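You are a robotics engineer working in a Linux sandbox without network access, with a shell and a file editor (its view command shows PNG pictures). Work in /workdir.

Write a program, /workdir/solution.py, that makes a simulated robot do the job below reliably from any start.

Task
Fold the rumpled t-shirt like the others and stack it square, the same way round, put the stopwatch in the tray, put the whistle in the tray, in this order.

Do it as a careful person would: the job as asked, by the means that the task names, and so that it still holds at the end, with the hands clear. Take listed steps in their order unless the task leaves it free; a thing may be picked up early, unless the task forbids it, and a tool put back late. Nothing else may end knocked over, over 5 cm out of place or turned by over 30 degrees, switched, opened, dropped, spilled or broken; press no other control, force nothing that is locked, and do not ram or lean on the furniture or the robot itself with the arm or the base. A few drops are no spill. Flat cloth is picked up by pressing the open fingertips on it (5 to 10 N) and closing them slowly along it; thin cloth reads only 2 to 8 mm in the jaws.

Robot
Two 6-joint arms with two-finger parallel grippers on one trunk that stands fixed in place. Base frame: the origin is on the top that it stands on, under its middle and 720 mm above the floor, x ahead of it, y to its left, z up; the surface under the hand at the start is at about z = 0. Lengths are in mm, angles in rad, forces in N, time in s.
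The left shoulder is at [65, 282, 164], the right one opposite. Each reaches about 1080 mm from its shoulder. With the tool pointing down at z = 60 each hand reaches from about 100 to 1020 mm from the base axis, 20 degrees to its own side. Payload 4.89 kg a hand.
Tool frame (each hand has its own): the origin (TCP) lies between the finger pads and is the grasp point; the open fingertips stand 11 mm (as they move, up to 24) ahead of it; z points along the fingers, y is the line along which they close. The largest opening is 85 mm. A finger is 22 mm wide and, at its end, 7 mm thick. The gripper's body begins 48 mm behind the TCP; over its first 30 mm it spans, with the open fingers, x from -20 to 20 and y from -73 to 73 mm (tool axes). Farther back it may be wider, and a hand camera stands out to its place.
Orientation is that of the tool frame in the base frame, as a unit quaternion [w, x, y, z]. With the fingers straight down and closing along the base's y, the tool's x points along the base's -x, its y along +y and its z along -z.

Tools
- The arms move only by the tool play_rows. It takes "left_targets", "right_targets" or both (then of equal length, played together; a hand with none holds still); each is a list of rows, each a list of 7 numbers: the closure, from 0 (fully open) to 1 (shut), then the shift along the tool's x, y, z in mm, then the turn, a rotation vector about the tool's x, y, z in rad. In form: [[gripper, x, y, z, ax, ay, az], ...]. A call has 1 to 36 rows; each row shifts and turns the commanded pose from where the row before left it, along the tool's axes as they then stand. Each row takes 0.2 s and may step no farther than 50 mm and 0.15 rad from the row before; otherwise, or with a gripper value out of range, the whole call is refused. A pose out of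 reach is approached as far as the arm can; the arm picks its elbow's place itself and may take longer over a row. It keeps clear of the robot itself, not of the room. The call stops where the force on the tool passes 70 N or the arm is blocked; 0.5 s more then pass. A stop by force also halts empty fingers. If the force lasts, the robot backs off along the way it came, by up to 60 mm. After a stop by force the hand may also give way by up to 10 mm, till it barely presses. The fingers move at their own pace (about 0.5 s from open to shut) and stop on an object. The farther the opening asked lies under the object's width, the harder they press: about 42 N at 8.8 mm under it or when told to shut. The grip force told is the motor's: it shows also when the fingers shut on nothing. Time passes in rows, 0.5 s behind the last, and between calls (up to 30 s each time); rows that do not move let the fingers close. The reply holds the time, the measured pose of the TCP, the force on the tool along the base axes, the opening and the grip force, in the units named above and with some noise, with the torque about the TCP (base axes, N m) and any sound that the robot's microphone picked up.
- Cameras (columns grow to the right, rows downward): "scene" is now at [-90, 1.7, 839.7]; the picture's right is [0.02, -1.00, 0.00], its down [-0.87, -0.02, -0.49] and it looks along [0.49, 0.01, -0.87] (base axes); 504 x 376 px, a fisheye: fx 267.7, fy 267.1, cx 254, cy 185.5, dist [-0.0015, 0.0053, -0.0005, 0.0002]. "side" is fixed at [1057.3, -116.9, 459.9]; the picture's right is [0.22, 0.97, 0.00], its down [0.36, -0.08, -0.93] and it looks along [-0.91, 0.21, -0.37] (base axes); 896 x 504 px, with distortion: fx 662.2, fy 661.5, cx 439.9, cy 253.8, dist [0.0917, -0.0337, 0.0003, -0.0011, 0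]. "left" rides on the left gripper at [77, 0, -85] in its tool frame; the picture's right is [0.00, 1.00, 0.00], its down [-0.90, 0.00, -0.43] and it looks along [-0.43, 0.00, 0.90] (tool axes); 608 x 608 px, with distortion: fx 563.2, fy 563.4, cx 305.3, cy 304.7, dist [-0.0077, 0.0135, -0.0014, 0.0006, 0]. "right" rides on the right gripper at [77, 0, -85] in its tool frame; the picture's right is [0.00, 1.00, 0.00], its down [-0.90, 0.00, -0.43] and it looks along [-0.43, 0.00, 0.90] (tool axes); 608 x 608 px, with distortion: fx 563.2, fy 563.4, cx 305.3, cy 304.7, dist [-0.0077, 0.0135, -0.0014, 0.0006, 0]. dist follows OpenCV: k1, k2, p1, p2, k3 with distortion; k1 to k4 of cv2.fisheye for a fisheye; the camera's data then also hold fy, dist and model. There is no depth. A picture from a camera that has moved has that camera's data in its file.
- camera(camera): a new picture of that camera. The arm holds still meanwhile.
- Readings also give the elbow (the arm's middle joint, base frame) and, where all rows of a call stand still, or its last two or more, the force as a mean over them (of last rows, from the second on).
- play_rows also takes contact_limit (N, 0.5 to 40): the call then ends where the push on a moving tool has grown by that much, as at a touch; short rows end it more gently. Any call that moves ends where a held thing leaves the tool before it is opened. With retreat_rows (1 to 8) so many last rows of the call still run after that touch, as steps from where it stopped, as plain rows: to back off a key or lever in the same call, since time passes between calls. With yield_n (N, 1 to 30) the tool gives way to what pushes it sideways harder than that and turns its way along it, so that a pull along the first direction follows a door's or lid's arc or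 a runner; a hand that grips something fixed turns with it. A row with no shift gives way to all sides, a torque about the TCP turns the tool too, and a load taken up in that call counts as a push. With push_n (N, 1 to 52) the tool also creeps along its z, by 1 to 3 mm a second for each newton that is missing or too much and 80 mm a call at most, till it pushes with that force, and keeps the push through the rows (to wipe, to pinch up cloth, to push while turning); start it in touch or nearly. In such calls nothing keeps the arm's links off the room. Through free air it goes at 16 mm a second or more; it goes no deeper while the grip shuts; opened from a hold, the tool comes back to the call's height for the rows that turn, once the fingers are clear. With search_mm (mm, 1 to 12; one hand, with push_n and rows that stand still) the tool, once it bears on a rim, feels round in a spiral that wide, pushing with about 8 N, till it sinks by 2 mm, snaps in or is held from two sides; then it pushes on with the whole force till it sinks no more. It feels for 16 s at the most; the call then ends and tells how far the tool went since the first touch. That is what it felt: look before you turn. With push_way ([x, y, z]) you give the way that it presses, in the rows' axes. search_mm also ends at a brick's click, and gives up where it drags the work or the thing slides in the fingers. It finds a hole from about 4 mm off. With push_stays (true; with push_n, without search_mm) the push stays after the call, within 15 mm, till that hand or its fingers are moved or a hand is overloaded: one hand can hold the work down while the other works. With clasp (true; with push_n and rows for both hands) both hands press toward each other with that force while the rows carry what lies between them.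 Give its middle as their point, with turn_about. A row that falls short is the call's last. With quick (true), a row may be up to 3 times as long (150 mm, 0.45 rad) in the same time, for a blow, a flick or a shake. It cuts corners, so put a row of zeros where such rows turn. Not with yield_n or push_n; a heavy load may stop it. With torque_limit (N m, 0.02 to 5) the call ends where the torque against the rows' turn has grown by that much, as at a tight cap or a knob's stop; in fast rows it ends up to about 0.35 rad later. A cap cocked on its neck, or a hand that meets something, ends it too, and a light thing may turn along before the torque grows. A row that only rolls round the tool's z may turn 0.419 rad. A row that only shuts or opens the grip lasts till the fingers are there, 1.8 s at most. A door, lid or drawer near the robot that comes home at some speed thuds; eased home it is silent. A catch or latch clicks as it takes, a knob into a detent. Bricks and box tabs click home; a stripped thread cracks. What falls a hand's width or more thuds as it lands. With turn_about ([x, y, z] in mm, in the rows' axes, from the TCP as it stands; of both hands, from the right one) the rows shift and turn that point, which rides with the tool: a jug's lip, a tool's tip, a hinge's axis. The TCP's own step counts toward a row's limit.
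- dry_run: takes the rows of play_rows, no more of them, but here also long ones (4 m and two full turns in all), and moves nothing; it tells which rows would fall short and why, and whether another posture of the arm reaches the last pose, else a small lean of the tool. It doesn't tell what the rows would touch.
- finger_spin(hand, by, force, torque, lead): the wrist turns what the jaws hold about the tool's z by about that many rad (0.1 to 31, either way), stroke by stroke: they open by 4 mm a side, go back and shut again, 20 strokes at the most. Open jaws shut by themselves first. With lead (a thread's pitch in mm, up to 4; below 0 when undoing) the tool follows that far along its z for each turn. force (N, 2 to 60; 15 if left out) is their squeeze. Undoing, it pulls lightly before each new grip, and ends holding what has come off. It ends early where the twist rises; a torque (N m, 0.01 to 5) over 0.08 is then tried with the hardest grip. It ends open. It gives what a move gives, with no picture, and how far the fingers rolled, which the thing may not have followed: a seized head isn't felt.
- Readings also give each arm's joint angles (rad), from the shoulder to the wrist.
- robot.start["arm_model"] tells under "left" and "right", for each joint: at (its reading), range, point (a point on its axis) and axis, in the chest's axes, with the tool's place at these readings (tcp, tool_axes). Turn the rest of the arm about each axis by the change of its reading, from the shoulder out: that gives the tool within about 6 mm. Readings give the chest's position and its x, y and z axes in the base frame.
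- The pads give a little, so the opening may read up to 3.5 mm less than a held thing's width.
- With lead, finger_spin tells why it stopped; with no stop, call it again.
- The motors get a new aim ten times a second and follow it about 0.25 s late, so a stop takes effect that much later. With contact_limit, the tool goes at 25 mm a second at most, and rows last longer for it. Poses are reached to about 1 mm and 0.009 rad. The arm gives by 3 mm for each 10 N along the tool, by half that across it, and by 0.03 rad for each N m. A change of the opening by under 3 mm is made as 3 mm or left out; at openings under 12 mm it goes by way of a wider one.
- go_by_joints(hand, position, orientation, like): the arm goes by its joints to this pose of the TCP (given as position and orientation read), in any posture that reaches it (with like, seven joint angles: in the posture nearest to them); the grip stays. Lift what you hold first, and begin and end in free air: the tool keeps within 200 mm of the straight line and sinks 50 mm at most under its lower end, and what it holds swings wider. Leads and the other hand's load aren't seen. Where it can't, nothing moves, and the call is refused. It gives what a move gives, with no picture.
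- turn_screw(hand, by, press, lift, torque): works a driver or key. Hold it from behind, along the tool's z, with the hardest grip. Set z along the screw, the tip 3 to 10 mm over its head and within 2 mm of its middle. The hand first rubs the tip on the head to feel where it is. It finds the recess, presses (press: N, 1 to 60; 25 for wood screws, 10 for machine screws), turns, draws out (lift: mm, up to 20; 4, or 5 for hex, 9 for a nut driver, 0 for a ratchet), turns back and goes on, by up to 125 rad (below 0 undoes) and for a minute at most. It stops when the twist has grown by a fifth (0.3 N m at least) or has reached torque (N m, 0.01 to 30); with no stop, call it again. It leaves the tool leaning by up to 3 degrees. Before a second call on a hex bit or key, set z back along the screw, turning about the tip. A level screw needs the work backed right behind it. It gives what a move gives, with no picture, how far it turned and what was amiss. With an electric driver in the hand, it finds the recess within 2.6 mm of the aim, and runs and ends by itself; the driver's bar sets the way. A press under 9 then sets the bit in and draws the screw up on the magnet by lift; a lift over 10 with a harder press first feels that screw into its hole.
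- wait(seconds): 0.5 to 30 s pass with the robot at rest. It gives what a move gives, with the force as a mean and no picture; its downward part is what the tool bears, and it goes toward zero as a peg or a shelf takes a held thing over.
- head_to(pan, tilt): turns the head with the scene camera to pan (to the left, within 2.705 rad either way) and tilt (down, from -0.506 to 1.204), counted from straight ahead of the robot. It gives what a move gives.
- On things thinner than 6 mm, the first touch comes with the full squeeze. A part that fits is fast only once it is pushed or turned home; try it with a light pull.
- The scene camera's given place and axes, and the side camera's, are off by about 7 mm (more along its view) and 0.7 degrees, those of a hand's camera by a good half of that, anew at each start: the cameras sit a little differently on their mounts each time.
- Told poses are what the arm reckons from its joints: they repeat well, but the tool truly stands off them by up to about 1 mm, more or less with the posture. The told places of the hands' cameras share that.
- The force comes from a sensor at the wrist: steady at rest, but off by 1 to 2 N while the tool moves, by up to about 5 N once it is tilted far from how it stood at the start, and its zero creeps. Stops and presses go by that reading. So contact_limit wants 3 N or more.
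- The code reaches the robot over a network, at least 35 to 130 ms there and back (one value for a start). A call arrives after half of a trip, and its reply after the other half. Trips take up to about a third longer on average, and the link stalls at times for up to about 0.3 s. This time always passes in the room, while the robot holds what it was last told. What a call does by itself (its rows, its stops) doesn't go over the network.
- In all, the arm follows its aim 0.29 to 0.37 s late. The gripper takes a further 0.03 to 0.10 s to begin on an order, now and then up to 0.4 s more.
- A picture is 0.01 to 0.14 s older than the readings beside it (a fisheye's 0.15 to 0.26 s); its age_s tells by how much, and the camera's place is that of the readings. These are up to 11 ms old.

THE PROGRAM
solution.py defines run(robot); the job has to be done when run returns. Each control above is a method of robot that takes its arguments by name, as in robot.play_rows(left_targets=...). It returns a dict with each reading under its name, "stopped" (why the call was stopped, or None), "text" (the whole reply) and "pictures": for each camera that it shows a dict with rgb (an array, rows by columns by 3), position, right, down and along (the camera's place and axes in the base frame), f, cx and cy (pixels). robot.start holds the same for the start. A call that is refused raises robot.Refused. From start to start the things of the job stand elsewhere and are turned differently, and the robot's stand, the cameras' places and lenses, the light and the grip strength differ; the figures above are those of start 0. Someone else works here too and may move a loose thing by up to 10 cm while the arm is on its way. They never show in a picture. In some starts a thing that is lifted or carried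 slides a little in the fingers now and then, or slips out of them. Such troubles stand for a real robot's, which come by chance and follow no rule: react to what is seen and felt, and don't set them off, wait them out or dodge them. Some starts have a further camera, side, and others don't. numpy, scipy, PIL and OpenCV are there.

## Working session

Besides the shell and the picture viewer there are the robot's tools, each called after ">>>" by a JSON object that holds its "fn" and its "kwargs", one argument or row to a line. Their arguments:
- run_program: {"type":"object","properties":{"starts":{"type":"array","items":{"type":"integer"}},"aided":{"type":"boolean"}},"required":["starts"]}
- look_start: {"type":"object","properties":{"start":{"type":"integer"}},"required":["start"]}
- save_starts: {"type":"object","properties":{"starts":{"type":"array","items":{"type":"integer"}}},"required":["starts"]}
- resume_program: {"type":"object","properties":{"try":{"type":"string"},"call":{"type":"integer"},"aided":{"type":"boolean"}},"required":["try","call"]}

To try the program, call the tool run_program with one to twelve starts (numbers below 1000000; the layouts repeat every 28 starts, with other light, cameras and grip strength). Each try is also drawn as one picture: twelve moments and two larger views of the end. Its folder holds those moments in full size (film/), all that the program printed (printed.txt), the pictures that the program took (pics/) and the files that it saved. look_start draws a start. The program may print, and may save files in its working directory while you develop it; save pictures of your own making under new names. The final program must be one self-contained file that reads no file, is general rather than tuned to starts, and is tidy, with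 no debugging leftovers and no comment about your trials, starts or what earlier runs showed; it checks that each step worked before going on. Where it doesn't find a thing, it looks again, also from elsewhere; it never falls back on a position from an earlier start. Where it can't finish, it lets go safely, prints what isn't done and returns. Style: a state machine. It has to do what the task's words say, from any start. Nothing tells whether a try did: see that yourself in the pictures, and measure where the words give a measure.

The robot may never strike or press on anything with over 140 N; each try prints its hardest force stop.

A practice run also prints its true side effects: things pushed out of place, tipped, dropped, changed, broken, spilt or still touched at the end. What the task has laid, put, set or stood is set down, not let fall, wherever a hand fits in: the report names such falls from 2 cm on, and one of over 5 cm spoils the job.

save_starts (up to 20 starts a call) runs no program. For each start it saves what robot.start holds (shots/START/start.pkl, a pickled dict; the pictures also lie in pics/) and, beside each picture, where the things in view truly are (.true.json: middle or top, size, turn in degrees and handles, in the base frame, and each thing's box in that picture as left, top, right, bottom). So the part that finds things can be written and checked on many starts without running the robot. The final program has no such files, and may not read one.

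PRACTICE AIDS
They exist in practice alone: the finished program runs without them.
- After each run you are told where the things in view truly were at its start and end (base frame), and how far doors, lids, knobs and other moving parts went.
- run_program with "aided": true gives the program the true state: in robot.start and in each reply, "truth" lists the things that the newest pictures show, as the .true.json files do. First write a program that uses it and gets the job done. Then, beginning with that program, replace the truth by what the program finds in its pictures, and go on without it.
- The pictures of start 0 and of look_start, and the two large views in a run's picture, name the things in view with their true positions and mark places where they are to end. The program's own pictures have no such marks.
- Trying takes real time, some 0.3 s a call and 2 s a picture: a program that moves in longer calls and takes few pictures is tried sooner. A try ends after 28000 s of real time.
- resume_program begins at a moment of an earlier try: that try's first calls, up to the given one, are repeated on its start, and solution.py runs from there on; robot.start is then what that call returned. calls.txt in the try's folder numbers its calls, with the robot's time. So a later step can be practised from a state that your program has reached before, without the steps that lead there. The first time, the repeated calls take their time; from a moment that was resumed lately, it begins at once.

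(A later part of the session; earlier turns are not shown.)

```bash
cd /workdir && cat src/p2_arms.py src/p3_vision.py
```

```text
# ---------------------------------------------------------------- moving the arms

ROW_SHIFT, ROW_TURN, ROWS_A_CALL = 48.0, 0.145, 36
TRAVEL_HEIGHT = 135.0


def blend(start, end, share):
    """The aim (place, frame, gap) that lies this share of the way between two aims."""
    turn = Rotation.from_rotvec(turn_between(start[1], end[1]) * share).as_matrix()
    return start[0] + (end[0] - start[0]) * share, start[1] @ turn, start[2] + (end[2] - start[2]) * share


def rows_needed(start, end, speed=ROW_SHIFT):
    return max(norm(end[0] - start[0]) / speed, norm(turn_between(start[1], end[1])) / ROW_TURN)


class Arms:
    """Turns poses in the base frame into rows, and keeps the newest readings."""

    def __init__(self, robot):
        self.robot = robot
        self.reading = robot.start
        self.aim = {hand: (*self.pose(hand), min(WIDE, self.opening(hand))) for hand in HANDS}

    def pose(self, hand):
        w, x, y, z = self.reading[hand + "_orientation"]
        return np.array(self.reading[hand + "_position"], float), Rotation.from_quat([x, y, z, w]).as_matrix()

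    def posture(self, hand):
        return Postures(hand, *self.pose(hand))

    def opening(self, hand):
        return self.reading[hand + "_opening"]

    def force(self, hand):
        return np.array(self.reading[hand + "_contact_force"], float)

    def rolls(self):
        return {hand: self.posture(hand).joints[0, 5] for hand in HANDS}

    def play(self, steps, **options):
        """Plays one row for each step {hand: aim}. Tells whether a touch that was asked for ended them."""
        for first in range(0, len(steps), ROWS_A_CALL):
            rows = {hand: [] for hand in steps[0]}
            for step in steps[first:first + ROWS_A_CALL]:
                for hand, (place, frame, gap) in step.items():
                    here, axes, _ = self.aim[hand]
                    row = [np.clip(1 - gap / WIDE, 0, 1), *(place - here) @ axes, *turn_between(axes, frame)]
                    rows[hand].append([float(value) for value in row])
                    self.aim[hand] = place, frame, gap
            try:
                self.reading = self.robot.play_rows(**{hand + "_targets": rows[hand] for hand in rows}, **options)
                trouble = self.reading["stopped"]
            except self.robot.Refused as refusal:
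                trouble = f"refused: {refusal}"
            note("  rows", len(steps), "t", self.reading["time"], *[x for h in rows for x in ("|", h[0], np.round(self.pose(h)[0]), self.force(h), self.opening(h))], *[s for s in self.reading["text"].split("\n") if "short by" in s or "sound" in s])  #DEV
            if not trouble and max(norm(self.aim[hand][0] - self.pose(hand)[0]) for hand in rows) > 15:
                trouble = "an arm fell short"
            if trouble:
                note("  TROUBLE", trouble)  #DEV
                self.aim.update({hand: (*self.pose(hand), self.aim[hand][2]) for hand in rows})
                if "contact_limit" in options and "left the tool" not in trouble:
                    return True
                raise Setback(trouble) if "left the tool" in trouble else Cramped(trouble)
        return False

    def trace(self, legs, speed=ROW_SHIFT, rounded=False):
        """Steps along the legs {hand: (place, frame[, gap])}; if `rounded`, at an even pace through their ends."""
        corners = [{hand: self.aim[hand] for hand in HANDS if any(hand in leg for leg in legs)}]
        times = [0.0]
        for leg in legs:
            last = corners[-1]
            corners.append({hand: (*leg.get(hand, aim), aim[2])[:3] for hand, aim in last.items()})
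            rows = max(1e-3, *(rows_needed(last[hand], corners[-1][hand], speed) for hand in last))
            times.append(times[-1] + (rows if rounded else math.ceil(rows)))
        steps = []
        for moment in np.linspace(0, times[-1], math.ceil(times[-1]) + 1)[1:]:
            k = min(np.searchsorted(times, moment - 1e-9), len(legs))
            share = (moment - times[k - 1]) / (times[k] - times[k - 1])
            steps.append({hand: blend(corners[k - 1][hand], corners[k][hand], share) for hand in corners[0]})
        return steps

    def move(self, *legs, speed=ROW_SHIFT, **options):
        return self.play(self.trace(legs, speed), **options)

    def carry(self, legs, speed=42.0, sway=5):
        """Moves hanging cloth: the pace changes over `sway` rows, one swing of it, so that it hangs still."""
        steps = self.trace(legs, speed, rounded=True)
        padded = [{hand: self.aim[hand] for hand in steps[0]}] * (sway - 1) + steps + steps[-1:] * (sway - 1)
        eased = [{} for _ in range(len(steps) + sway - 1)]
        for (k, step), hand in itertools.product(enumerate(eased), steps[0]):
            places, frames, gaps = zip(*(near[hand] for near in padded[k:k + sway]))
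            step[hand] = np.mean(places, 0), Rotation.from_matrix(np.array(frames)).mean().as_matrix(), gaps[-1]
        self.play(eased)

    def shifted(self, hands, shift=(0, 0, 0), gap=None):
        """A leg that shifts these hands from their aims, and sets their gap if one is given."""
        return {hand: (self.aim[hand][0] + shift, self.aim[hand][1], self.aim[hand][2] if gap is None else gap)
                for hand in hands}

    def courses(self, hand, goal):
        """Runs of aims, one for each row, that take a hand to a goal: the direct one first, then ever wider detours."""
        start, rest = self.aim[hand], self.resting_aims(hand)[-1]
        leaving, arriving = swung_out(hand, start), swung_out(hand, goal)
        for between in ([], [leaving, arriving], [rest], [leaving, rest, arriving]):
            stops = [start, *between, goal]
            legs = [{hand: (*aim[:2], goal[2])} for ends in zip(stops, stops[1:]) for aim in arc(hand, *ends)]
            yield [start] + [step[hand] for step in self.trace(legs, rounded=True)]

    def travel(self, goals, alone=False):
        """Takes hands through free air to their goals {hand: aim}. Unless they go `alone`, the other may make way."""
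        choices = [list(self.courses(hand, goals.get(hand, self.aim[hand]))) if hand in goals or not alone
                   else [[self.aim[hand]]] for hand in HANDS]
        routes = []
        for courses in sorted(itertools.product(*choices), key=lambda both: sum(map(len, both))):
            routes.append(interleave(*courses))
            if routes[-1][1] > -3:
                break
        steps, spare = max(routes, key=lambda route: route[1])
        if len(routes) > 1: note("  routes", np.round([r[1] for r in routes]), len(steps))  #DEV
        if spare < -35:
            raise NoWay("no free way for the arms")
        self.play(steps)

    def resting_aims(self, hand):
        """Aims for an idle hand, ever farther out to its side as long as there is room."""
        roll = np.clip(self.rolls()[hand], -2.2, 2.2)
        aims = [(*resting_pose(hand, swing, roll), self.aim[hand][2]) for swing in (0.55, 0.3, 0.05, -0.2, -0.45, -0.7)]
        farthest = np.flatnonzero(postures_at(hand, aims).spare > 10).max(initial=2)
        return [aims[min(k, farthest)] for k in range(len(aims))]

    def idle_aims(self, hand):
        """Aims where a hand may wait: where it is, at rest, or drawn up high."""
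        roll = np.clip(self.rolls()[hand], -2.2, 2.2)
        high = [(*pose_of_joints(hand, (swing, -0.35, 1.5, 1.15, math.pi / 2, roll)), self.aim[hand][2]) for swing in (0.3, 0.7)]
        return [self.aim[hand]] + self.resting_aims(hand) + high

    def rest(self, step):
        self.travel({hand: self.resting_aims(hand)[step] for hand in HANDS})

    def out_of_the_way(self, hand, poses, points=None):
        """An aim for this hand that is clear of the other at its poses, and of that one's view of the points."""
        aims = self.idle_aims(hand)
        idle = postures_at(hand, aims)
        spare = idle.gaps(postures_at(OTHER[hand], poses)).min(1)
        if points is not None:
            rays = np.stack(np.broadcast_arrays(poses[0][0] + poses[0][1] @ CAMERA_PLACE, points), 1)
            spare = np.minimum(spare, (distances(idle.links[:, 3:], rays) - LINK_RADII[3:, None]).min((1, 2)) - 40)
        return aims[np.argmax(np.minimum(spare, 25))]

    def send(self, hand, aim, later=(), points=None):
        """Takes one hand to an aim, with the other out of its way there and at its later poses."""
        self.travel({hand: aim, OTHER[hand]: self.out_of_the_way(OTHER[hand], [aim, *later], points)})


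def interleave(left, right):
    """Steps that take both arms along their courses, each waiting where the other must pass, and the mm to spare."""
    first, second = (postures_at(hand, aims) for hand, aims in zip(HANDS, (left, right)))
    apart = np.minimum(first.gaps(second), second.gaps(first).T)
    spare = np.minimum(apart - 15, np.minimum.outer(first.spare, second.spare) + 10)
    totals = np.pad(1 + crowding(spare), (1, 0), constant_values=np.inf)
    totals[0, 0] = 0
    for i, j in np.ndindex(spare.shape):
        totals[i + 1, j + 1] += min(totals[i, j], totals[i, j + 1], totals[i + 1, j])
    path = [(len(left) - 1, len(right) - 1)]
    while path[0] != (0, 0):
        i, j = path[0]
        path.insert(0, min([(i - 1, j - 1), (i - 1, j), (i, j - 1)], key=lambda cell: totals[cell[0] + 1, cell[1] + 1]))
    least = min(spare[cell] for cell in path) - min(0, spare[0, 0], spare[-1, -1])
    return [{"left": left[i], "right": right[j]} for i, j in path[1:]], least


def swung_out(hand, aim):
    joints = postures_at(hand, [aim]).joints[0]
    joints[0] -= np.clip(joints[0] + 0.35, 0, 0.45)
    place, frame = pose_of_joints(hand, joints)
    return at_height(place, max(place[2], TRAVEL_HEIGHT)), frame, aim[2]


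def arc(hand, start, end, count=16):
    """Aims from one aim to another with the joints turning evenly, lifted to the travel height on the way."""
    first, last = (Postures(hand, aim[0], aim[1]).joints[0] for aim in (start, end))
    length = norm((end[0] - start[0])[:2])
    aims = []
    for share in np.linspace(0, 1, count + 1)[1:-1]:
        place, frame = pose_of_joints(hand, first + (last - first) * share)
        clear = min(TRAVEL_HEIGHT, start[0][2] + 2 * length * share, end[0][2] + 2 * length * (1 - share))
        place[0] = min(place[0], max(Postures.fence - 110, start[0][0], end[0][0]))
        place[2] = max(place[2], clear)
        aims.append((place, frame, end[2]))
    return aims + [end]


# ---------------------------------------------------------------- seeing

WOOD = np.array([160.0, 125.0, 85.0])
TRAY_LENGTH, TRAY_WIDTH, TRAY_RIM, TRAY_FLOOR = 160.0, 115.0, 30.0, 4.0


class Picture:
    """A picture with its camera model and the parts of the robot that may stand in its view."""

    def __init__(self, camera, data, arms):
        self.rgb = np.asarray(data["rgb"])
        self.eye = np.array(data["position"], float)
        self.axes = np.array([data["right"], data["down"], data["along"]], float)
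        self.focal = np.array([data["f"], data.get("fy", data["f"])], float)
        self.middle = np.array([data["cx"], data["cy"]], float)
        self.fisheye = data.get("model") == "fisheye"
        self.dist = np.append(np.ravel(data.get("dist", [])), np.zeros(5))
        self.gap = arms.opening(camera) if camera in HANDS else None
        parts = [([0 * UP, 20 * UP], 50.0), ([0 * UP, 330 * UP], 27.0)]
        for hand in HANDS:
            posture = arms.posture(hand)
            parts += list(zip(posture.links[0], LINK_RADII + 12))[:6 if hand == camera else 9]
            if hand != camera:
                parts.append(([posture.links[0, 7, 1], posture.places[0]], 70.0))
        self.parts, self.radii = (np.array(values) for values in zip(*parts))

    def project(self, points):
        """The pixels of the points, and whether they are in the picture."""
        local = (points - self.eye) @ self.axes.T
        x, y = (np.clip(local[..., i] / np.maximum(local[..., 2], 1e-3), -4, 4) for i in (0, 1))
        r2, k = x * x + y * y + 1e-12, self.dist
        if self.fisheye:
            t = np.arctan(np.sqrt(r2))
            scale = t * (1 + k[0] * t**2 + k[1] * t**4 + k[2] * t**6 + k[3] * t**8) / np.sqrt(r2)
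            bent, inside = (x * scale, y * scale), t < 1.0
        else:
            scale = 1 + k[0] * r2 + k[1] * r2**2 + k[4] * r2**3
            bent = (x * scale + 2 * k[2] * x * y + k[3] * (r2 + 2 * x * x),
                    y * scale + 2 * k[3] * x * y + k[2] * (r2 + 2 * y * y))
            inside = r2 < 0.8
        if self.gap is not None:
            inside &= in_hand_picture(x, y) if self.gap > WIDE - 5 else y < 0.08
        pixels = np.stack(bent, -1) * self.focal + self.middle
        inside &= ((pixels > 1) & (pixels < np.array(self.rgb.shape[1::-1]) - 2)).all(-1)
        return pixels.astype(np.float32), inside

    def unblocked(self, points):
        rays = np.stack(np.broadcast_arrays(self.eye, points.reshape(-1, 3)), 1)
        return (distances(self.parts, rays, 12) > self.radii[:, None]).all(0).reshape(points.shape[:-1])


def morph(mask, operation, size):
    kernel = cv2.getStructuringElement(cv2.MORPH_ELLIPSE, (int(size) | 1,) * 2)
    return cv2.morphologyEx(mask.astype(np.uint8), operation, kernel) > 0


class TopView:
    """Pictures laid onto a level plane; columns run along the base's x and rows along its y."""

    def __init__(self, low, high, step, z):
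        self.low, self.step = np.array(low, float), step
        self.grid = at_height(np.stack(np.meshgrid(*(np.arange(a, b, step) for a, b in zip(low, high))), -1), z)
        self.rgb = np.zeros(self.grid.shape, np.float32)
        self.seen = np.zeros(self.grid.shape[:2], bool)
        self.pictures = []

    @property
    def eyes(self):
        return [picture.eye for picture in self.pictures]

    def at_level(self, z):
        """The same pictures laid onto another plane."""
        top = TopView(self.low, self.grid[-1, -1, :2], self.step, z)
        for picture in self.pictures:
            top.add(picture)
        return top

    def add(self, picture):
        """Fills what is still unseen from a picture, its colours balanced on the table's wood."""
        pixels, inside = picture.project(self.grid)
        free = picture.unblocked(self.grid[2::4, 2::4]).astype(np.float32)
        inside &= cv2.resize(free, inside.shape[::-1]) > 0.5
        rgb = cv2.remap(cv2.GaussianBlur(picture.rgb, (0, 0), 0.6), pixels, None, cv2.INTER_LINEAR).astype(np.float32)
        r, g, b = cv2.split(rgb)
        wood = inside & (r > g) & (g > 0.52 * r) & (b > 0.42 * g) & (b < 0.92 * g) & (r > 50)
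        if wood.sum() > 200:
            gain = WOOD / np.median(rgb[wood], 0)
            rgb *= np.sqrt(gain * gain.mean())
        fresh = inside & ~self.seen
        self.rgb[fresh] = rgb[fresh]
        self.seen |= inside
        self.pictures.append(picture)
        return self

    def world(self, cells):
        return self.low + np.asarray(cells, float) * self.step

    def cells(self, points):
        return np.round((np.asarray(points)[..., :2] - self.low) / self.step).astype(np.int32)

    def sample(self, mask, points):
        cells = np.clip(self.cells(points), 0, np.array(mask.shape[::-1]) - 1)
        return mask[cells[..., 1], cells[..., 0]]

    def inside(self, polygon):
        return cv2.fillPoly(np.zeros(self.seen.shape, np.uint8), [self.cells(polygon)], 1) > 0

    def distance_to(self, mask):
        return cv2.distanceTransform((~mask).astype(np.uint8), cv2.DIST_L2, 3).astype(float) * self.step

    def blue(self):
        r, g, b = cv2.split(self.rgb)
        core = morph((b > 1.7 * r + 3) & (b > 1.3 * g), cv2.MORPH_OPEN, 3)
        near = self.distance_to(core)
        return self.seen & ((b > 0.92 * r) & (near < 15) | (b > 0.7 * r) & (self.distance_to(near > 40) > 36))

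    def yellow(self, strictness=1.0):
        r, g, b = cv2.split(self.rgb)
        return (g - 1.9**strictness * b > 24 * strictness) & (g > 0.5 * r) & (g < 1.15 * r)

    def red(self, strictness=1.0):
        r, g, b = cv2.split(self.rgb)
        return self.seen & (r - 2.8 * g + 1.3 * np.minimum(b, g) > 22 * strictness)

    def grey(self):
        r, _, b = cv2.split(self.rgb)
        return self.seen & (r - b < 42) & ((r < 1.65 * b + 8) | (r < 60)) & (self.distance_to(self.blue()) > 10)

    def blobs(self, mask, least, bridge=8):
        """The patches of a mask that cover at least so many square mm, the largest first."""
        joined = morph(mask, cv2.MORPH_CLOSE, bridge / self.step + 1).astype(np.uint8)
        contours, _ = cv2.findContours(joined, cv2.RETR_EXTERNAL, cv2.CHAIN_APPROX_NONE)
        large = [contour for contour in contours if cv2.contourArea(contour) * self.step**2 >= least]
        return sorted((Blob(self, contour) for contour in large), key=lambda blob: -blob.area)


class Blob:
    """A patch in a top view, with the smallest rectangle around it."""

    def __init__(self, top, contour):
        self.top = top
        self.outline = top.world(contour[:, 0])
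        self.mask = top.inside(self.outline)
        self.points = top.grid[self.mask][:, :2]
        self.area = len(self.points) * top.step**2
        centre, sides, angle = cv2.minAreaRect(self.outline.astype(np.float32))
        self.centre = np.array(centre)
        self.width, self.length = np.sort(sides) + top.step
        self.angle = angle if sides[0] > sides[1] else angle + 90
        self.fill = self.area / (self.width * self.length)

    def misfit(self, length, width):
        return abs(self.length - length) + abs(self.width - width)

    def cut_off(self):
        """The points of the outline beyond which nothing was seen."""
        unseen = np.pad(~self.top.seen[1:-1, 1:-1], 1, constant_values=True)
        return self.outline[self.top.sample(morph(unseen, cv2.MORPH_DILATE, 5), self.outline)]

    def printed(self):
        r, _, b = cv2.split(self.top.rgb)
        return morph(self.mask, cv2.MORPH_ERODE, 5) & (r > 0.65 * b) & (r > 75)

    def creases(self):
        """The share of the plain cloth that lies in the shade of a wrinkle."""
        plain = (self.top.distance_to(~self.mask | self.printed()) > 12).astype(np.float32)
        near, wide = (cv2.GaussianBlur(self.top.rgb[..., 2] * plain, (0, 0), size / self.top.step)
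                      / (cv2.GaussianBlur(plain, (0, 0), size / self.top.step) + 1e-6) for size in (2.5, 16))
        return np.mean((near < 0.88 * wide)[plain > 0])

    def tip(self, near, outward, within=90):
        """A place to pinch just inside the corner that sticks out farthest that way, near a point."""
        apart = norm(self.points - near)
        points = self.points[apart < apart.min() + within]
        return points[norm(points - points[np.argmax(points @ outward)]) < 28].mean(0)

    def edge(self, start, outward, reach=200):
        """Where a line from a point inside leaves the patch."""
        line = start + np.arange(reach)[:, None] * outward
        inside = np.flatnonzero(self.top.sample(self.mask, line))
        return line[inside[-1]] if len(inside) else line[0]


def find_table_edge(top):
    """The x of the first sharp line that runs across the view, and whether another table adjoins there."""
    shade = np.log(top.rgb + 5)

    def contrast(apart):
        change = np.abs(np.roll(shade, apart, 1) - np.roll(shade, -apart, 1)).sum(-1)
        seen = np.pad(top.seen[:, 2 * apart:] & top.seen[:, :-2 * apart], ((0, 0), (apart, apart)))
        return np.ma.median(np.ma.array(change, mask=~seen), 0).filled(0)

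    sharp = contrast(2)
    if sharp.max() < 0.3:
        raise Setback("the table's edge wasn't found")
    first = np.argmax(sharp > min(0.5, 0.7 * sharp.max()))
    column = first + np.argmax(sharp[first:first + 6])
    return top.low[0] + column * top.step, contrast(8)[column] < 0.6


def find_table_side(picture, side):
    """How far to this side the wood ends, as seen beside the robot's base, or None."""
    low, high = sorted((440 * side, 1000 * side))
    top = TopView((-40, low), (90, high), 3.0, 0).add(picture)
    r, _, b = cv2.split(top.rgb)
    paleness = np.ma.median(np.ma.array(np.log((b + 5) / (r + 5)), mask=~top.seen), 1)
    steps = side * (paleness[10:] - paleness[:-10]).filled(0)
    return side * top.grid[5 + np.argmax(steps), 0, 1] if steps.max() > 0.14 else None


def tray_mismatch(top, tray):
    """The share of a view that belies a tray at this place."""
    expected = top.inside(rectangle(tray.centre, tray.angle, tray.length, tray.width))
    wrong = top.yellow() & (top.distance_to(expected) > 9) | (top.distance_to(top.yellow()) > 9) & (top.distance_to(~expected) > 9)
    return (wrong & top.seen & ~top.grey() & ~top.red()).sum() / max(1, top.seen.sum())


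def find_tray(top):
    """A yellow rectangle, or a good part of one."""
    blobs = [blob for strictness in (1, 1.9, 0.6) for blob in top.blobs(top.yellow(strictness), 7000, 14)
             if 100 < blob.length < 215 and 70 < blob.width < 165 and blob.fill > 0.6]
    return min(blobs, key=lambda blob: blob.misfit(TRAY_LENGTH, TRAY_WIDTH), default=None)


def find_whistle(top):
    """A small red thing; its centre is that of its barrel, its angle the heading of its mouthpiece."""
    off_cloth = top.distance_to(top.blue()) > 10
    blobs = [blob for strictness in (1, 1.8, 0.3, -1) for blob in top.blobs(top.red(strictness) & off_cloth, 260, 4)
             if 25 < blob.length < 90 and blob.width < 55 and top.red()[blob.mask].mean() > 0.2]
    blob = min(blobs, key=lambda blob: blob.misfit(47, 23) - 30 * top.red(2)[blob.mask].any(), default=None)
    if blob:
        depth = top.distance_to(~blob.mask)
        blob.centre = top.grid[depth > 0.85 * depth.max()][:, :2].mean(0)
        farthest = blob.points[np.argmax(norm(blob.points - blob.centre))]
        blob.angle = heading(blob.points[norm(blob.points - farthest) < 12].mean(0) - blob.centre)
    return blob


def find_stopwatch(top):
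    """A small black case with a paler display, on a bright ground."""
    solid = morph(morph(top.grey(), cv2.MORPH_CLOSE, 7 / top.step), cv2.MORPH_OPEN, 14 / top.step)
    red = top.rgb[..., 0]
    fitting = []
    for blob in top.blobs(solid, 1300):
        if 42 < blob.length < 95 and 33 < blob.width < 72 and blob.fill > 0.65:
            case, display = np.percentile(red[blob.mask], (15, 90))
            ground = np.percentile(top.sample(red * ~solid, blob.centre + 1.6 * (blob.outline - blob.centre)), 35)
            if case < (0.68 if display > 1.4 * case else 0.4) * ground and ground > 60:
                fitting.append(blob)
    return min(fitting, key=lambda blob: blob.misfit(62, 48) + len(blob.cut_off()) * top.step, default=None)


Logo = namedtuple("Logo", "centre angle")


def find_logo(blob):
    """The middle of the gear on a shirt's chest and the heading from it to the text below, or None."""
    top = blob.top
    r, _, b = cv2.split(top.rgb)
    printed = blob.printed()
    white = (printed & (r < 1.45 * b)).astype(np.float32)
    radii = norm(np.stack(np.meshgrid(*[np.arange(-(48 // top.step), 48 // top.step + 1) * top.step] * 2), -1))
    gear, beyond = (radii > 21) & (radii < 32), (radii > 39) & (radii < 48)
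    likeness = cv2.filter2D(white, -1, gear / gear.sum() - beyond / beyond.sum())
    if likeness.max() < 0.45:
        return None
    centre = top.grid[likeness > 0.9 * likeness.max()][:, :2].mean(0)
    offsets = top.grid[printed][:, :2] - centre
    text = offsets[(norm(offsets) > 44) & (norm(offsets) < 90)]
    if len(text) * top.step**2 < 250 or norm(text.mean(0)) < 25:
        return None
    return Logo(centre, heading(text.mean(0)))


def find_pile(top):
    """The pile of folded shirts; its angle is the heading from the top one's collar to the print on its chest."""
    for blob in top.blobs(top.blue(), 30000):
        chest = top.grid[blob.printed()][:, :2]
        if len(chest) * top.step**2 > 2200 and blob.fill > 0.72 and blob.length < 360:
            toward = heading(chest.mean(0) - blob.centre)
            blob.angle = toward + wrap(blob.angle - toward, 90)
            logo = find_logo(blob)
            if logo and not (222 < blob.length < 258 and 200 < blob.width < 230):
                blob.centre, blob.angle = logo.centre - 21 * unit(logo.angle), logo.angle
            return blob
    return None
```

```bash
cd /workdir && cat src/p4_shirt.py src/p5_skills.py src/p9_dev.py
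```

```text
# ---------------------------------------------------------------- the shirt's pattern

# Pattern points are (down from the collar's tips, to the left of the middle line).
HALF_PATTERN = [(12, 0), (10, 32), (0, 57), (13, 72), (49, 158), (126, 268), (214, 209), (208, 172), (482, 170), (482, 0)]
PATTERN = np.array(HALF_PATTERN + [(v, -u) for v, u in HALF_PATTERN[-2:0:-1]], np.float32)
SHIRT_LENGTH, HALF_BODY, SHIRT_AREA = 482.0, 171.0, cv2.contourArea(PATTERN)
GEAR, WAIST, SIDE_FOLD = np.array([145.0, 0.0]), 242.0, 108.0
PILE_TOP, PILE_LENGTH, PILE_WIDTH = 41.0, 244.0, 215.0


def resample(outline, spacing):
    """Evenly spaced points on a closed outline, and its outward normals there."""
    if cv2.contourArea(outline.astype(np.float32), True) < 0:
        outline = outline[::-1]
    closed = np.vstack([outline, outline[:1]])
    run = np.append(0, np.cumsum(norm(np.diff(closed, axis=0))))
    points = np.stack([np.interp(np.arange(0, run[-1], spacing), run, column) for column in closed.T], 1)
    along = np.roll(points, -1, 0) - np.roll(points, 1, 0)
    return points, along[:, ::-1] * [1, -1] / (norm(along)[:, None] + 1e-9)


RIM, RIM_NORMALS = resample(PATTERN, 4)
RIM_TREE = cKDTree(np.hstack([RIM, 20 * RIM_NORMALS]))


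class Placement(namedtuple("Placement", "origin angle")):
    """Where the pattern lies: the middle between the collar's tips, and the heading to the hem."""

    @property
    def axes(self):
        return np.array([unit(self.angle), unit(self.angle + 90)])

    def world(self, points):
        return self.origin + np.asarray(points) @ self.axes

    def pattern(self, points):
        return (np.asarray(points) - self.origin) @ self.axes.T

    @staticmethod
    def putting(point, place, angle):
        return Placement(place - Placement(0, angle).world(point), angle)


# An edge to hang the shirt by: how doubtful it is, two places to pinch, the heading to lay it toward so that
# the chest is up, the heading of the collar from that one, and how far the shirt hangs down.
Edge = namedtuple("Edge", "name doubt points toward collar depth")

# The shirt folded in half: the pattern set square to the fold, and how far down it the top and the fold are.
Halved = namedtuple("Halved", "placement top fold")


class Shirt:
    """The loose shirt as seen from above, with the pattern fitted to those parts of it that lie flat."""

    def __init__(self, blob):
        self.blob = blob
        self.logo = find_logo(blob)
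        self.rim, self.normals = resample(blob.outline, 7)
        if self.logo:
            starts = [Placement.putting(GEAR, self.logo.centre, self.logo.angle)]
        else:
            starts = [Placement.putting(middle, blob.points.mean(0), angle) for angle in range(0, 360, 20)
                      for middle in ((230, 0), (180, 50), (180, -50), (260, 70), (260, -70))]
        spreads = (20, 15, 12, 10, 8, 8) if self.logo else (60, 45, 35, 25, 20, 15, 12, 10, 8, 8)
        self.placement = max((self.fitted(start, spreads) for start in starts), key=self.agreement)
        self.match = self.agreement(self.placement)

    def nearest(self, placement):
        local = placement.pattern(self.rim)
        return local, *RIM_TREE.query(np.hstack([local, 20 * self.normals @ placement.axes.T]))

    def fitted(self, placement, spreads, around=None):
        """The placement drawn onto the outline; with `around`, mainly onto its part near that pattern point."""
        for spread in spreads:
            local, apart, index = self.nearest(placement)
            goals, normals, weights = RIM[index], RIM_NORMALS[index], np.exp(-0.5 * (apart / (spread + 5))**2)
            if self.logo:
                local = np.vstack([local, placement.pattern([self.logo.centre] * 2)])
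                goals, normals = np.vstack([goals, GEAR, GEAR]), np.vstack([normals, np.eye(2)])
                weights = np.append(weights, [15, 15])
            pivot = GEAR if around is None else np.array(around)
            if around is not None:
                weights = weights * np.exp(-0.5 * (norm(goals - pivot) / 110)**2)
            arm = (local - pivot) / 100
            slopes = np.column_stack([normals, arm[:, 0] * normals[:, 1] - arm[:, 1] * normals[:, 0]])
            step = np.linalg.solve(slopes.T * weights @ slopes + np.eye(3), slopes.T * weights @ dot(local - goals, normals))
            placement = Placement.putting(pivot, placement.world(pivot + step[:2]), placement.angle + math.degrees(step[2] / 100))
        return placement

    def agreement(self, placement):
        """The share of the pattern's outline that the shirt's follows, less what sticks out of it."""
        local, apart, _ = self.nearest(placement)
        outside = sum(cv2.pointPolygonTest(PATTERN, tuple(point), True) < -25 for point in local)
        return (np.exp(-0.5 * (apart / 14)**2).sum() - outside) * 7 / (4 * len(RIM))

    def near(self, point):
        return self.fitted(self.placement, (25, 18, 12, 8, 8), point)

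    def flatness(self, point, radius=80):
        """The share of the pattern's outline around a point that the shirt's follows."""
        wanted = self.near(point).world(RIM[norm(RIM - point) < radius])
        return np.mean(cKDTree(self.rim).query(wanted)[0] < 11)

    def shoulder(self, across):
        """A place to pinch just inside the top edge, so far to the left of the middle line."""
        local = self.near((60, across))
        return self.blob.edge(local.world((120, across)), -local.axes[0], 120) + 15 * local.axes[0]

    def waist(self, side):
        """A place to pinch just inside this side, on the line where the shirt is folded in half."""
        middle, outward = self.placement.world((WAIST, 0)), side * self.placement.axes[1]
        return self.blob.edge(middle, outward, HALF_BODY) - 20 * outward

    def edges(self):
        """The edges whose two corners can be made out."""
        angle = self.placement.angle + (0 if self.logo else 180)
        shoulders, sleeves, hems = {}, {}, {}
        for side in (1, -1):
            shoulder, sleeve, hem = (40 * (1 - self.flatness((down, side * across), 60))
                                     for down, across in ((40, 125), (100, 225), (SHIRT_LENGTH, HALF_BODY)))
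            corner = self.placement.world((SHIRT_LENGTH, side * HALF_BODY))
            tip = self.blob.tip(corner, unit(self.placement.angle + side * 35))
            shoulders[side], hems[side] = (shoulder, self.shoulder(side * 145)), (hem + norm(tip - corner) / 3, tip)
            sleeves[side] = (sleeve, self.shoulder(side * 194)) if sleeve < 18 else (shoulder + 20, shoulders[side][1])
        for name, ends, dislike, turn, collar, depth in (
                ("top", sleeves.values(), 0, 180, 0, 410), ("hem", hems.values(), 35, 0, 180, 455),
                ("left", (shoulders[1], hems[1]), 30, 90, None, 410), ("right", (shoulders[-1], hems[-1]), 30, -90, None, 410)):
            doubts, points = zip(*ends)
            note("  edge", name, np.array(doubts))  #DEV
            if max(doubts) < 70:
                yield Edge(name, sum(doubts) + dislike, points, angle + turn, collar, depth)

    def lies_open(self, leeway):
        """Whether the shirt lies chest up with its body flat; a sleeve may be turned under."""
        collar, hem = self.flatness((10, 0), 120), self.flatness((SHIRT_LENGTH, 0), 150)
        sides = [norm(self.waist(side) - self.placement.world((WAIST, 0))) for side in (1, -1)]
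        sleeves = [self.flatness((150, side * 240), 70) for side in (1, -1)]  #DEV
        note("  flat", collar, hem, np.array(sides), "share", self.blob.area / SHIRT_AREA, "creases", self.blob.creases(), np.array(sleeves))  #DEV
        return (self.logo and hem > (0.3 if collar > 0.55 else 0.7) and min(sides) > 138 - 6 * leeway
                and self.blob.area > 0.87 * SHIRT_AREA and self.blob.creases() < 0.05)

    def as_halved(self, leeway):
        """The shirt's measures if it is folded straight across to about the pile's length, else None."""
        if not self.logo or not 0.42 < self.blob.area / SHIRT_AREA < 0.65 or self.blob.creases() > 0.08:
            return None

        def ends(placement, way):
            starts = placement.world([(150, across) for across in (-110, -55, 0, 55, 110)])
            return np.array([self.blob.edge(start, way * placement.axes[0]) for start in starts])

        fold = ends(self.placement, 1)
        square = Placement.putting((100, 0), self.placement.world((100, 0)), heading(fold[-1] - fold[0]) - 90)
        tops, folds = (square.pattern(ends(square, way))[:, 0] for way in (-1, 1))
        note("  halved", tops, folds, "turn", wrap(square.angle - self.placement.angle), wrap(square.angle - self.logo.angle), "creases", self.blob.creases())  #DEV
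        straight = np.ptp(folds) < 14 + leeway and abs(wrap(square.angle - self.placement.angle)) < 11
        sized = abs(folds.mean() - tops.min() - PILE_LENGTH) < 22 + leeway and tops.min() > -12 - leeway and tops.max() < 45
        return Halved(square, tops.min(), folds.mean()) if straight and sized else None


def is_neat_stack(top, pile):
    """Whether the shirt on top lies chest up, smooth, square and within the pile's edges."""
    blob = next((blob for blob in top.blobs(top.blue(), 30000) if top.sample(blob.mask, pile.origin)), None)
    logo = blob and find_logo(blob)
    if not logo:
        return False
    outline = pile.pattern(blob.outline)
    overhang = (np.abs(outline) - (PILE_LENGTH / 2, PILE_WIDTH / 2)).max()
    off = np.abs(pile.pattern(logo.centre) + (PILE_LENGTH / 2, 0) - GEAR).max()
    square = abs(wrap(logo.angle - pile.angle)) < (30 if len(blob.cut_off()) else 12)
    note("  STACK", outline.min(0), outline.max(0), "logo", pile.pattern(logo.centre), wrap(logo.angle - pile.angle), "fill", blob.fill, "creases", blob.creases())  #DEV
    # The bare pile lies lower than the plane of this view, so it looks shorter than it is.
    covered = np.ptp(outline[:, 0]) > PILE_LENGTH - 9
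    return covered and square and overhang < 28 and off < 28 and blob.creases() < 0.08

# ---------------------------------------------------------------- looking and handling

LANE_START = 275.0


def pair(centre, z, ahead, span, pitch=0.0, weight=1.0):
    """A station for two hands abreast, the first on the left as seen toward `ahead`."""
    aside = unit(ahead + 90) * span / 2
    return Station(at_height([centre + aside, centre - aside], z), ahead, pitch, weight)


def and_off(stations):
    """The stations, and two more that take the fingers on past the last one and up."""
    tips, ahead, pitch, _ = stations[-1]
    return stations + [Station(tips + at_height(30 * unit(ahead), z), ahead, pitch, weight)
                       for z, weight in ((16, 1), (64, 0.2))]


def abreast(points, toward):
    """The middle of two points, the heading square to their line that is nearest to `toward`, and their span."""
    line = points[0] - points[1]
    return np.mean(points, 0), toward + wrap(heading(line) + 90 - toward, 180), norm(line)


def lifting(points, toward, over, height, ahead, span):
    """Stations from a pinch at two points up to a height over another place, turning from `toward` to `ahead`."""
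    centre, start, apart = abreast(points, toward)
    return [pair(centre, 0, start, apart, 0, UPRIGHT)] + [
        pair(centre + (over - centre) * share, height * rise, start + wrap(ahead - start) * share,
             apart + (span - apart) * rise, 0, 0.3)
        for share, rise in ((0.15, 0.3), (0.45, 0.65), (0.75, 0.9), (1, 1))]


class Laying(namedtuple("Laying", "end ahead depth span pitch", defaults=(0.0,))):
    """Cloth that hangs `depth` below two hands is laid down behind them while they go `ahead` to `end`."""

    @property
    def start(self):
        return self.end - (self.depth + 20) * unit(self.ahead)

    def lowering(self):
        course = ((self.depth + 10, 0.3), (self.depth / 2, 0.5), (22, 2), (0, 4))
        return and_off([pair(self.end - back * unit(self.ahead), max(back, 8), self.ahead, self.span, self.pitch, weight)
                        for back, weight in course])


class Senses:
    """Takes the cameras where they can see, and finds things with them."""

    def __init__(self, robot, arms):
        self.robot, self.arms = robot, arms
        self.table_edge = self.adjoined = None
        self.unreached = []
        self.count = 0  #DEV

    def picture(self, camera):
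        reply = self.robot.camera(camera=camera)
        self.count += 1  #DEV
        self.truth = reply.get("truth")  #DEV
        note("  picture", self.count, camera)  #DEV
        pickle.dump({"vars": vars(Picture(camera, reply["pictures"][camera], self.arms)), "truth": self.truth}, open(f"p{self.count:03d}_{STATE[0]}_{camera}.pkl", "wb"))  #DEV
        return Picture(camera, reply["pictures"][camera], self.arms)

    def peek(self):  #DEV
        self.picture("side" if "side" in self.robot.start["pictures"] else "scene")  #DEV
#DEV
    def overview(self):
        """The table as the head sees it."""
        pan, tilt = self.arms.reading["head pan, tilt"]
        if abs(pan) > 0.05 or abs(tilt - 1.1) > 0.05:
            self.arms.reading = self.robot.head_to(pan=0.0, tilt=1.1)
        picture = self.picture("scene")
        if self.table_edge is None:
            self.table_edge, self.adjoined = find_table_edge(TopView((450, -600), (860, 600), 3.0, 0).add(picture))
            Postures.fence = self.table_edge + 40 if self.adjoined else math.inf
        return TopView((-70, -800), (self.table_edge + 10, 800), 3.0, 15).add(picture)

    def view(self, points, z, top=None, hands=HANDS):
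        """A top view of the plane around the points by a hand's camera, or one more picture added to `top`."""
        arms, points, alone = self.arms, at_height(points, z), len(hands) == 1
        plans = {}
        for hand in hands:
            other = postures_at(OTHER[hand], arms.idle_aims(OTHER[hand])[:1 if alone else None])
            plans[hand] = plan_view(hand, points, arms.posture(hand), other, self.unreached + (top.eyes if top else []))
        hand = min(hands, key=lambda name: plans[name][1])
        place, frame = plans[hand][0]
        try:
            if alone:
                arms.travel({hand: (place, frame, WIDE)}, alone)
            else:
                arms.send(hand, (place, frame, WIDE), points=points)
        except Setback:
            self.unreached.append(place + frame @ CAMERA_PLACE)
            raise
        low, high = points.min(0)[:2], points.max(0)[:2]
        margin, step = (150, 1.0) if (high - low).max() < 240 else (300, 2.0)
        return (top or TopView(low - margin, high + margin, step, z)).add(self.picture(hand))

    def sightings(self, finder, z, hint, side):
        """Places where a thing may be: where it last was, where the head sees it, where a hand's camera does."""
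        if hint is not None:
            yield hint
        for arms_aside in (False, True):
            if arms_aside:
                self.arms.rest(3)
            thing = finder(self.overview())
            if thing:
                yield thing.centre
        for x, y in ((380, 480), (330, 180), (220, -30), (200, 280), (220, 640), (500, 200), (430, -250), (430, -600)):
            thing = finder(self.view(rectangle((x, y * side), 0, 330, 380), z))
            if thing:
                yield thing.centre

    def locate(self, name, finder, size, z, hint=None, side=1):
        """A thing as seen whole and from close by."""
        for place in self.sightings(finder, z, hint, side):
            top = None
            for hidden_share in (0.08, 0.25, 0.4):
                top = self.view(rectangle(place, 0, size, size), z, top)
                thing = finder(top)
                if thing is None or thing.centre[0] > self.table_edge:
                    break
                near = norm(thing.centre - place) < 60
                if near and len(thing.cut_off()) < hidden_share * len(thing.outline):
                    note("  found", name, thing.centre, thing.angle, thing.length, thing.width)  #DEV
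                    return thing
                place, top = thing.centre, top if near else None
        raise Setback(f"the {name} wasn't found")


class Cloth:
    """Pinching, stretching and letting go of cloth."""

    def __init__(self, arms):
        self.arms = arms

    def plan(self, stations, holding=None):
        way = plan_way(stations, self.arms.rolls(), holding or {})  #DEV
        note("  plan", way.grips, "spare", float(way.spare), "cost", way.cost)  #DEV
        return way  #DEV
        return plan_way(stations, self.arms.rolls(), holding or {})

    def pinch(self, way, station, gap, only=None):
        """Presses the open fingertips on the cloth at the way's first station and closes them along it."""
        arms = self.arms
        if way.spare < -20:
            raise Setback("the arms have no room to take the shirt there")
        tips = {hand: np.array(tip) for (hand, _), tip in zip(way.grips, station.tips) if only in (None, hand)}
        frames = {hand: way.poses[0][hand][1] for hand in tips}

        def at(height, width):
            return {hand: (tool_place(tips[hand] + height * UP, frames[hand], width), frames[hand], width) for hand in tips}

        if len(way.grips) == 1:
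            (hand, aim), = at(85, gap).items()
            arms.send(hand, aim, [poses[hand] for poses in way.poses])
        else:
            arms.travel(at(60, gap), alone=bool(only))
        unloaded = {hand: arms.force(hand)[2] for hand in tips}
        arms.move(at(20, gap), at(8, gap), at(3, gap), at(0, gap))
        for _ in range(4):
            missing = {hand: 7.5 - arms.force(hand)[2] + unloaded[hand] for hand in tips}
            if max(map(abs, missing.values())) < 3:
                break
            tips = {hand: tips[hand] - np.clip(0.35 * missing[hand], -8, 3) * UP for hand in tips}
            arms.move(at(0, gap))
        shares = np.linspace(0, 1, max(5, math.ceil(gap / 8.5)) + 1)[1:-1]
        arms.move(*(at(1.5 * share, gap * (1 - share)) for share in shares), at(2.3, 0), at(3.4, 0), at(2.3, 0), at(3.4, 0))
        self.check_hold(tips)

    def check_hold(self, hands):
        if min(self.arms.opening(hand) for hand in hands) < 0.8:
            raise Setback("a hand has no cloth in it")

    def carry(self, poses, **pace):
        self.arms.carry(poses, **pace)
        self.check_hold(poses[0])

    def stretch(self, way, laying, most):
        """Draws the hands apart till the cloth between them begins to pull; gives the laying with that span."""
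        hands, apart = [hand for hand, _ in way.grips], at_height(unit(laying.ahead + 90), 0)
        span, pulls = laying.span, []
        while True:
            pulls.append((self.arms.force(hands[1]) - self.arms.force(hands[0])) @ apart / 2)
            if span + 10 > most or pulls[-1] > min(3.2, np.median([0.8] + pulls[:-1]) + 1.4):
                note("  stretch", span, np.array(pulls))  #DEV
                return laying._replace(span=span - np.clip(3 * (pulls[-1] - 1.5), 0, 25))
            self.arms.move({**self.arms.shifted(hands[:1], 10 * apart), **self.arms.shifted(hands[1:], -10 * apart)})
            self.check_hold(hands)
            span += 20

    def pat(self, station, gap=24.0):
        """Presses lightly on the cloth, if a hand has room there."""
        for way in sorted((self.plan([station], {0: (hand,)}) for hand in HANDS), key=lambda way: way.cost):
            (hand, (_, frame)), = way.poses[0].items()
            place = tool_place(np.array(station.tips[0]), frame, gap)
            if way.spare > 0:
                with contextlib.suppress(NoWay):
                    self.arms.send(hand, (place + 65 * UP, frame, gap), [(place, frame)])
                    self.arms.move({hand: (place, frame)}, contact_limit=6.0)
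                    self.arms.move({hand: (place + 80 * UP, frame)})
                    return

    def lay(self, way, laying):
        way = self.plan(laying.lowering(), dict(enumerate(way.grips)))
        self.carry(way.poses[:-2], speed=36, sway=3)
        self.release(way)

    def release(self, way):
        """Opens a little and draws the fingers off the cloth, through the way's last two stations."""
        laid, off, up = ({hand: (*pose, 26.0) for hand, pose in poses.items()} for poses in way.poses[-3:])
        self.arms.move(*({hand: blend(laid[hand], off[hand], share) for hand in laid} for share in (0.15, 0.3)), off, up)


# ---------------------------------------------------------------- planning a small thing's move

# A grip closes at an angle to the thing's length, on a width that may read as little as `least`.
Grip = namedtuple("Grip", "angle width least dislike")
Item = namedtuple("Item", "name finder outline height grips")
ITEMS = (Item("stopwatch", find_stopwatch, ((-33, 0, 33), (-23, 23)), 20.0, (Grip(90, 46, 38, 0), Grip(0, 66, 57, 16))),
         Item("whistle", find_whistle, ((-11, 12, 35), (-11, 11)), 18.0, (Grip(80, 22, 3, 0), Grip(100, 22, 3, 0))))
GRIP_HEIGHT, LOOKS = 3.0, (130.0, 50.0)

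Box = namedtuple("Box", "placement length width top bottom", defaults=(-100.0,))
MAST_FOOT = [Box(Placement(np.zeros(2), 0), 86, 86, 42), Box(Placement(np.zeros(2), 0), 164, 50, 100, 82)]

# The poses of a move lead from the grip to the tray's floor; `idle` is the other hand's aim meanwhile.
Move = namedtuple("Move", "cost hand grip manner poses idle")


def tray_walls(tray):
    corners = rectangle(tray.centre, tray.angle, TRAY_LENGTH - 3, TRAY_WIDTH - 3)[::2]
    return [Box(Placement((a + b) / 2, heading(b - a)), norm(b - a), 3, TRAY_RIM)
            for a, b in zip(corners, np.roll(corners, 1, 0))]


def gripper_hull(gap):
    """Points on the outside of the gripper and its camera, in the tool frame."""
    levels = [(11, gap / 2 + 7, 20), (11, gap / 2 + 9, 5), (12, gap / 2 + 14, -12), (14, gap / 2 + 22, -30),
              (20, gap / 2 + 30, -50), (20, gap / 2 + 30, -75), (20, gap / 4, -50), (36, 22, -90), (36, 22, -130)]
    points = [(a * x, b * y, z) for x, y, z in levels for a in (1, -1) for b in (1, -1)]
    return np.array(points + list(itertools.product((58, 98), (-22, 22), (-82, -112))))


def clearance(points, boxes):
    """How far the nearest of the points (..., n, 3) keeps from the boxes."""
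    least = np.inf
    for placement, length, width, top, bottom in boxes:
        along, across = np.moveaxis(np.abs(placement.pattern(points[..., :2])) - (length / 2, width / 2), -1, 0)
        beyond = np.stack([along, across, np.maximum(points[..., 2] - top, bottom - points[..., 2])], -1)
        least = np.minimum(least, (norm(np.maximum(beyond, 0)) + np.minimum(beyond.max(-1), 0)).min(-1))
    return least


def tightness(postures, hull, boxes):
    """The cost of each posture for lack of room, for the arm and for the gripper's hull."""
    room = clearance(postures.places[:, None] + hull @ postures.frames.swapaxes(1, 2), boxes)
    return crowding(postures.spare - 5) + crowding(2 * room - 8)


def plan_move(arms, item, thing, tray, obstacles, biases):
    """The roomiest way to take a thing to the tray; `biases` add to the cost of a manner (hand, flipped, lean)."""
    boxes = MAST_FOOT + tray_walls(tray) + obstacles
    spots = np.array(list(itertools.product((-42, -30, -18, 18, 30, 42), (-14, 0, 14), range(0, 360, 45))), float)
    places = Placement(tray.centre, tray.angle).world(spots[:, :2])
    outline = Placement(thing.centre, thing.angle).world(list(itertools.product(*item.outline)))
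    body = np.vstack([at_height(outline, 0), at_height(outline, item.height)])
    options, rolls = [], arms.rolls()
    for grip, hand, flipped, lean in itertools.product(item.grips, HANDS, (0, 1), range(-60, 61, 12)):
        frame = finger_frames(thing.angle + grip.angle, lean, 0, flipped)
        place = tool_place(at_height(thing.centre, GRIP_HEIGHT), frame, grip.width)
        taking = Postures(hand, place - np.outer((0, *LOOKS), frame[:, 2]), [frame] * 3)
        slant = math.degrees(math.acos(-frame[2] @ CAMERA_AXES[2] / norm(CAMERA_AXES[2])))
        cost = (grip.dislike + biases[hand, flipped, lean] + (lean / 22)**2 + max(0, slant - 40) / 3
                + 0.3 * abs(taking.joints[0, 5] - rolls[hand]) + crossing(hand, place) / 2
                + tightness(taking, gripper_hull(min(WIDE, grip.width + 24)), boxes).max())
        options.append((cost, hand, grip, (hand, flipped, lean), [(place, frame)], None))
    best = Move(150.0, *[None] * 5)
    for option in map(Move._make, sorted(options, key=lambda option: option[0])):
        if option.cost >= best.cost:
            break
        (hand, flipped, lean), (place, frame), width = option.manner, option.poses[0], option.grip.width
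        load = (body - place) @ frame
        turns = wrap(tray.angle + spots[:, 2] - thing.angle - option.grip.angle)
        frames = finger_frames(tray.angle + spots[:, 2], lean, 0, flipped)
        setting = Postures(hand, tool_place(at_height(places, GRIP_HEIGHT + TRAY_FLOOR), frames, width), frames)
        costs = option.cost + np.abs(turns) / 120 + 3 * (np.abs(spots[:, 0]) < 25)
        costs += tightness(setting, np.vstack([gripper_hull(width + 12), load]), boxes)
        for k in np.argsort(costs)[:6]:
            if costs[k] < best.cost:
                moves = carryings(arms, option._replace(cost=costs[k]), load, setting.places[k], turns[k], boxes)
                best = min(best, *moves, key=lambda move: move.cost)
    if best.hand is None:
        raise Setback(f"no hand can take the {item.name} to the tray")
    return best


def carryings(arms, move, load, goal, turn, boxes):
    """The move with its way from the grip to a goal: low and straight, low and bent away from the robot, or high."""
    (place, frame), = move.poses
    shares = np.linspace(0, 1, 9)
    frames = Rotation.from_euler("z", turn * shares[:, None], degrees=True).as_matrix() @ frame
    aims = arms.idle_aims(OTHER[move.hand])
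    idle = postures_at(OTHER[move.hand], aims)
    for bend, height in ((0, TRAY_RIM + 14), (40, TRAY_RIM + 14), (90, TRAY_RIM + 14), (30, PILE_TOP + 70)):
        lifted = place + height * frame[:, 2] / frame[2, 2]
        places = np.linspace(lifted, at_height(goal, lifted[2]), len(shares)) + np.outer(4 * shares * (1 - shares), (bend, 0, 0))
        poses = [(place, frame), *zip(places, frames), (goal, frames[-1])]
        way = postures_at(move.hand, poses + [(place - LOOKS[0] * frame[:, 2], frame), (goal + 110 * UP, frames[-1])])
        gaps = np.minimum(way.gaps(idle), idle.gaps(way).T).min(0)
        cost = move.cost + bend / 100 + (height - TRAY_RIM) / 8 + crowding(gaps.max() - 5)
        cost += tightness(way, np.vstack([gripper_hull(move.grip.width), load]), boxes)[1:].max()
        cost += 500 * (np.abs(np.diff(way.joints[:len(poses), 5])).max() > 2.6)
        yield move._replace(cost=cost, poses=poses, idle=aims[np.argmax(np.minimum(gaps, 30))])
#DEV
#DEV
STATE = [""]  #DEV
FORCE_SIDE = FORCE_UNSTACK = False  #DEV
def draw(shirt, senses):  #DEV
    top = shirt.blob.top  #DEV
    im = np.ascontiguousarray(np.clip(top.rgb[..., ::-1] * 1.25, 0, 255).astype(np.uint8))  #DEV
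    cv2.polylines(im, [top.cells(shirt.placement.world(PATTERN))], True, (0, 255, 0) if shirt.logo else (0, 0, 255))  #DEV
    c = top.cells(shirt.blob.centre)  #DEV
    im = cv2.getRectSubPix(im, (280, 320), (float(c[0]), float(c[1])))  #DEV
    cv2.imwrite(f"d{senses.count:03d}_{STATE[0]}.png", im.transpose(1, 0, 2)[::-1, ::-1])  #DEV
    t = [t for t in senses.truth or [] if "rumpled" in t["name"]]  #DEV
    note("  SHIRT area", int(shirt.blob.area), "box", shirt.blob.centre, shirt.blob.length, shirt.blob.width, "match", shirt.match, "logo", bool(shirt.logo), shirt.placement.origin, shirt.placement.angle, *[(x["neck"], x["top_z"], x["lies_open"]) for x in t])  #DEV
import os, random  #DEV
VAR = {k: random.SystemRandom().choice(v) for k, v in dict().items()}  #DEV
def truth(job, tag):  #DEV
    for t in job.senses.truth or []:  #DEV
        if "rumpled" in t["name"]:  #DEV
            K = np.array(t["own_corners"]); note("  T", tag, "hem apart", float(norm(K[0] - K[1])), K.astype(int).tolist(), t["neck"], t["top_z"], t["corners"])  #DEV
LIMIT = 800  #DEV
```

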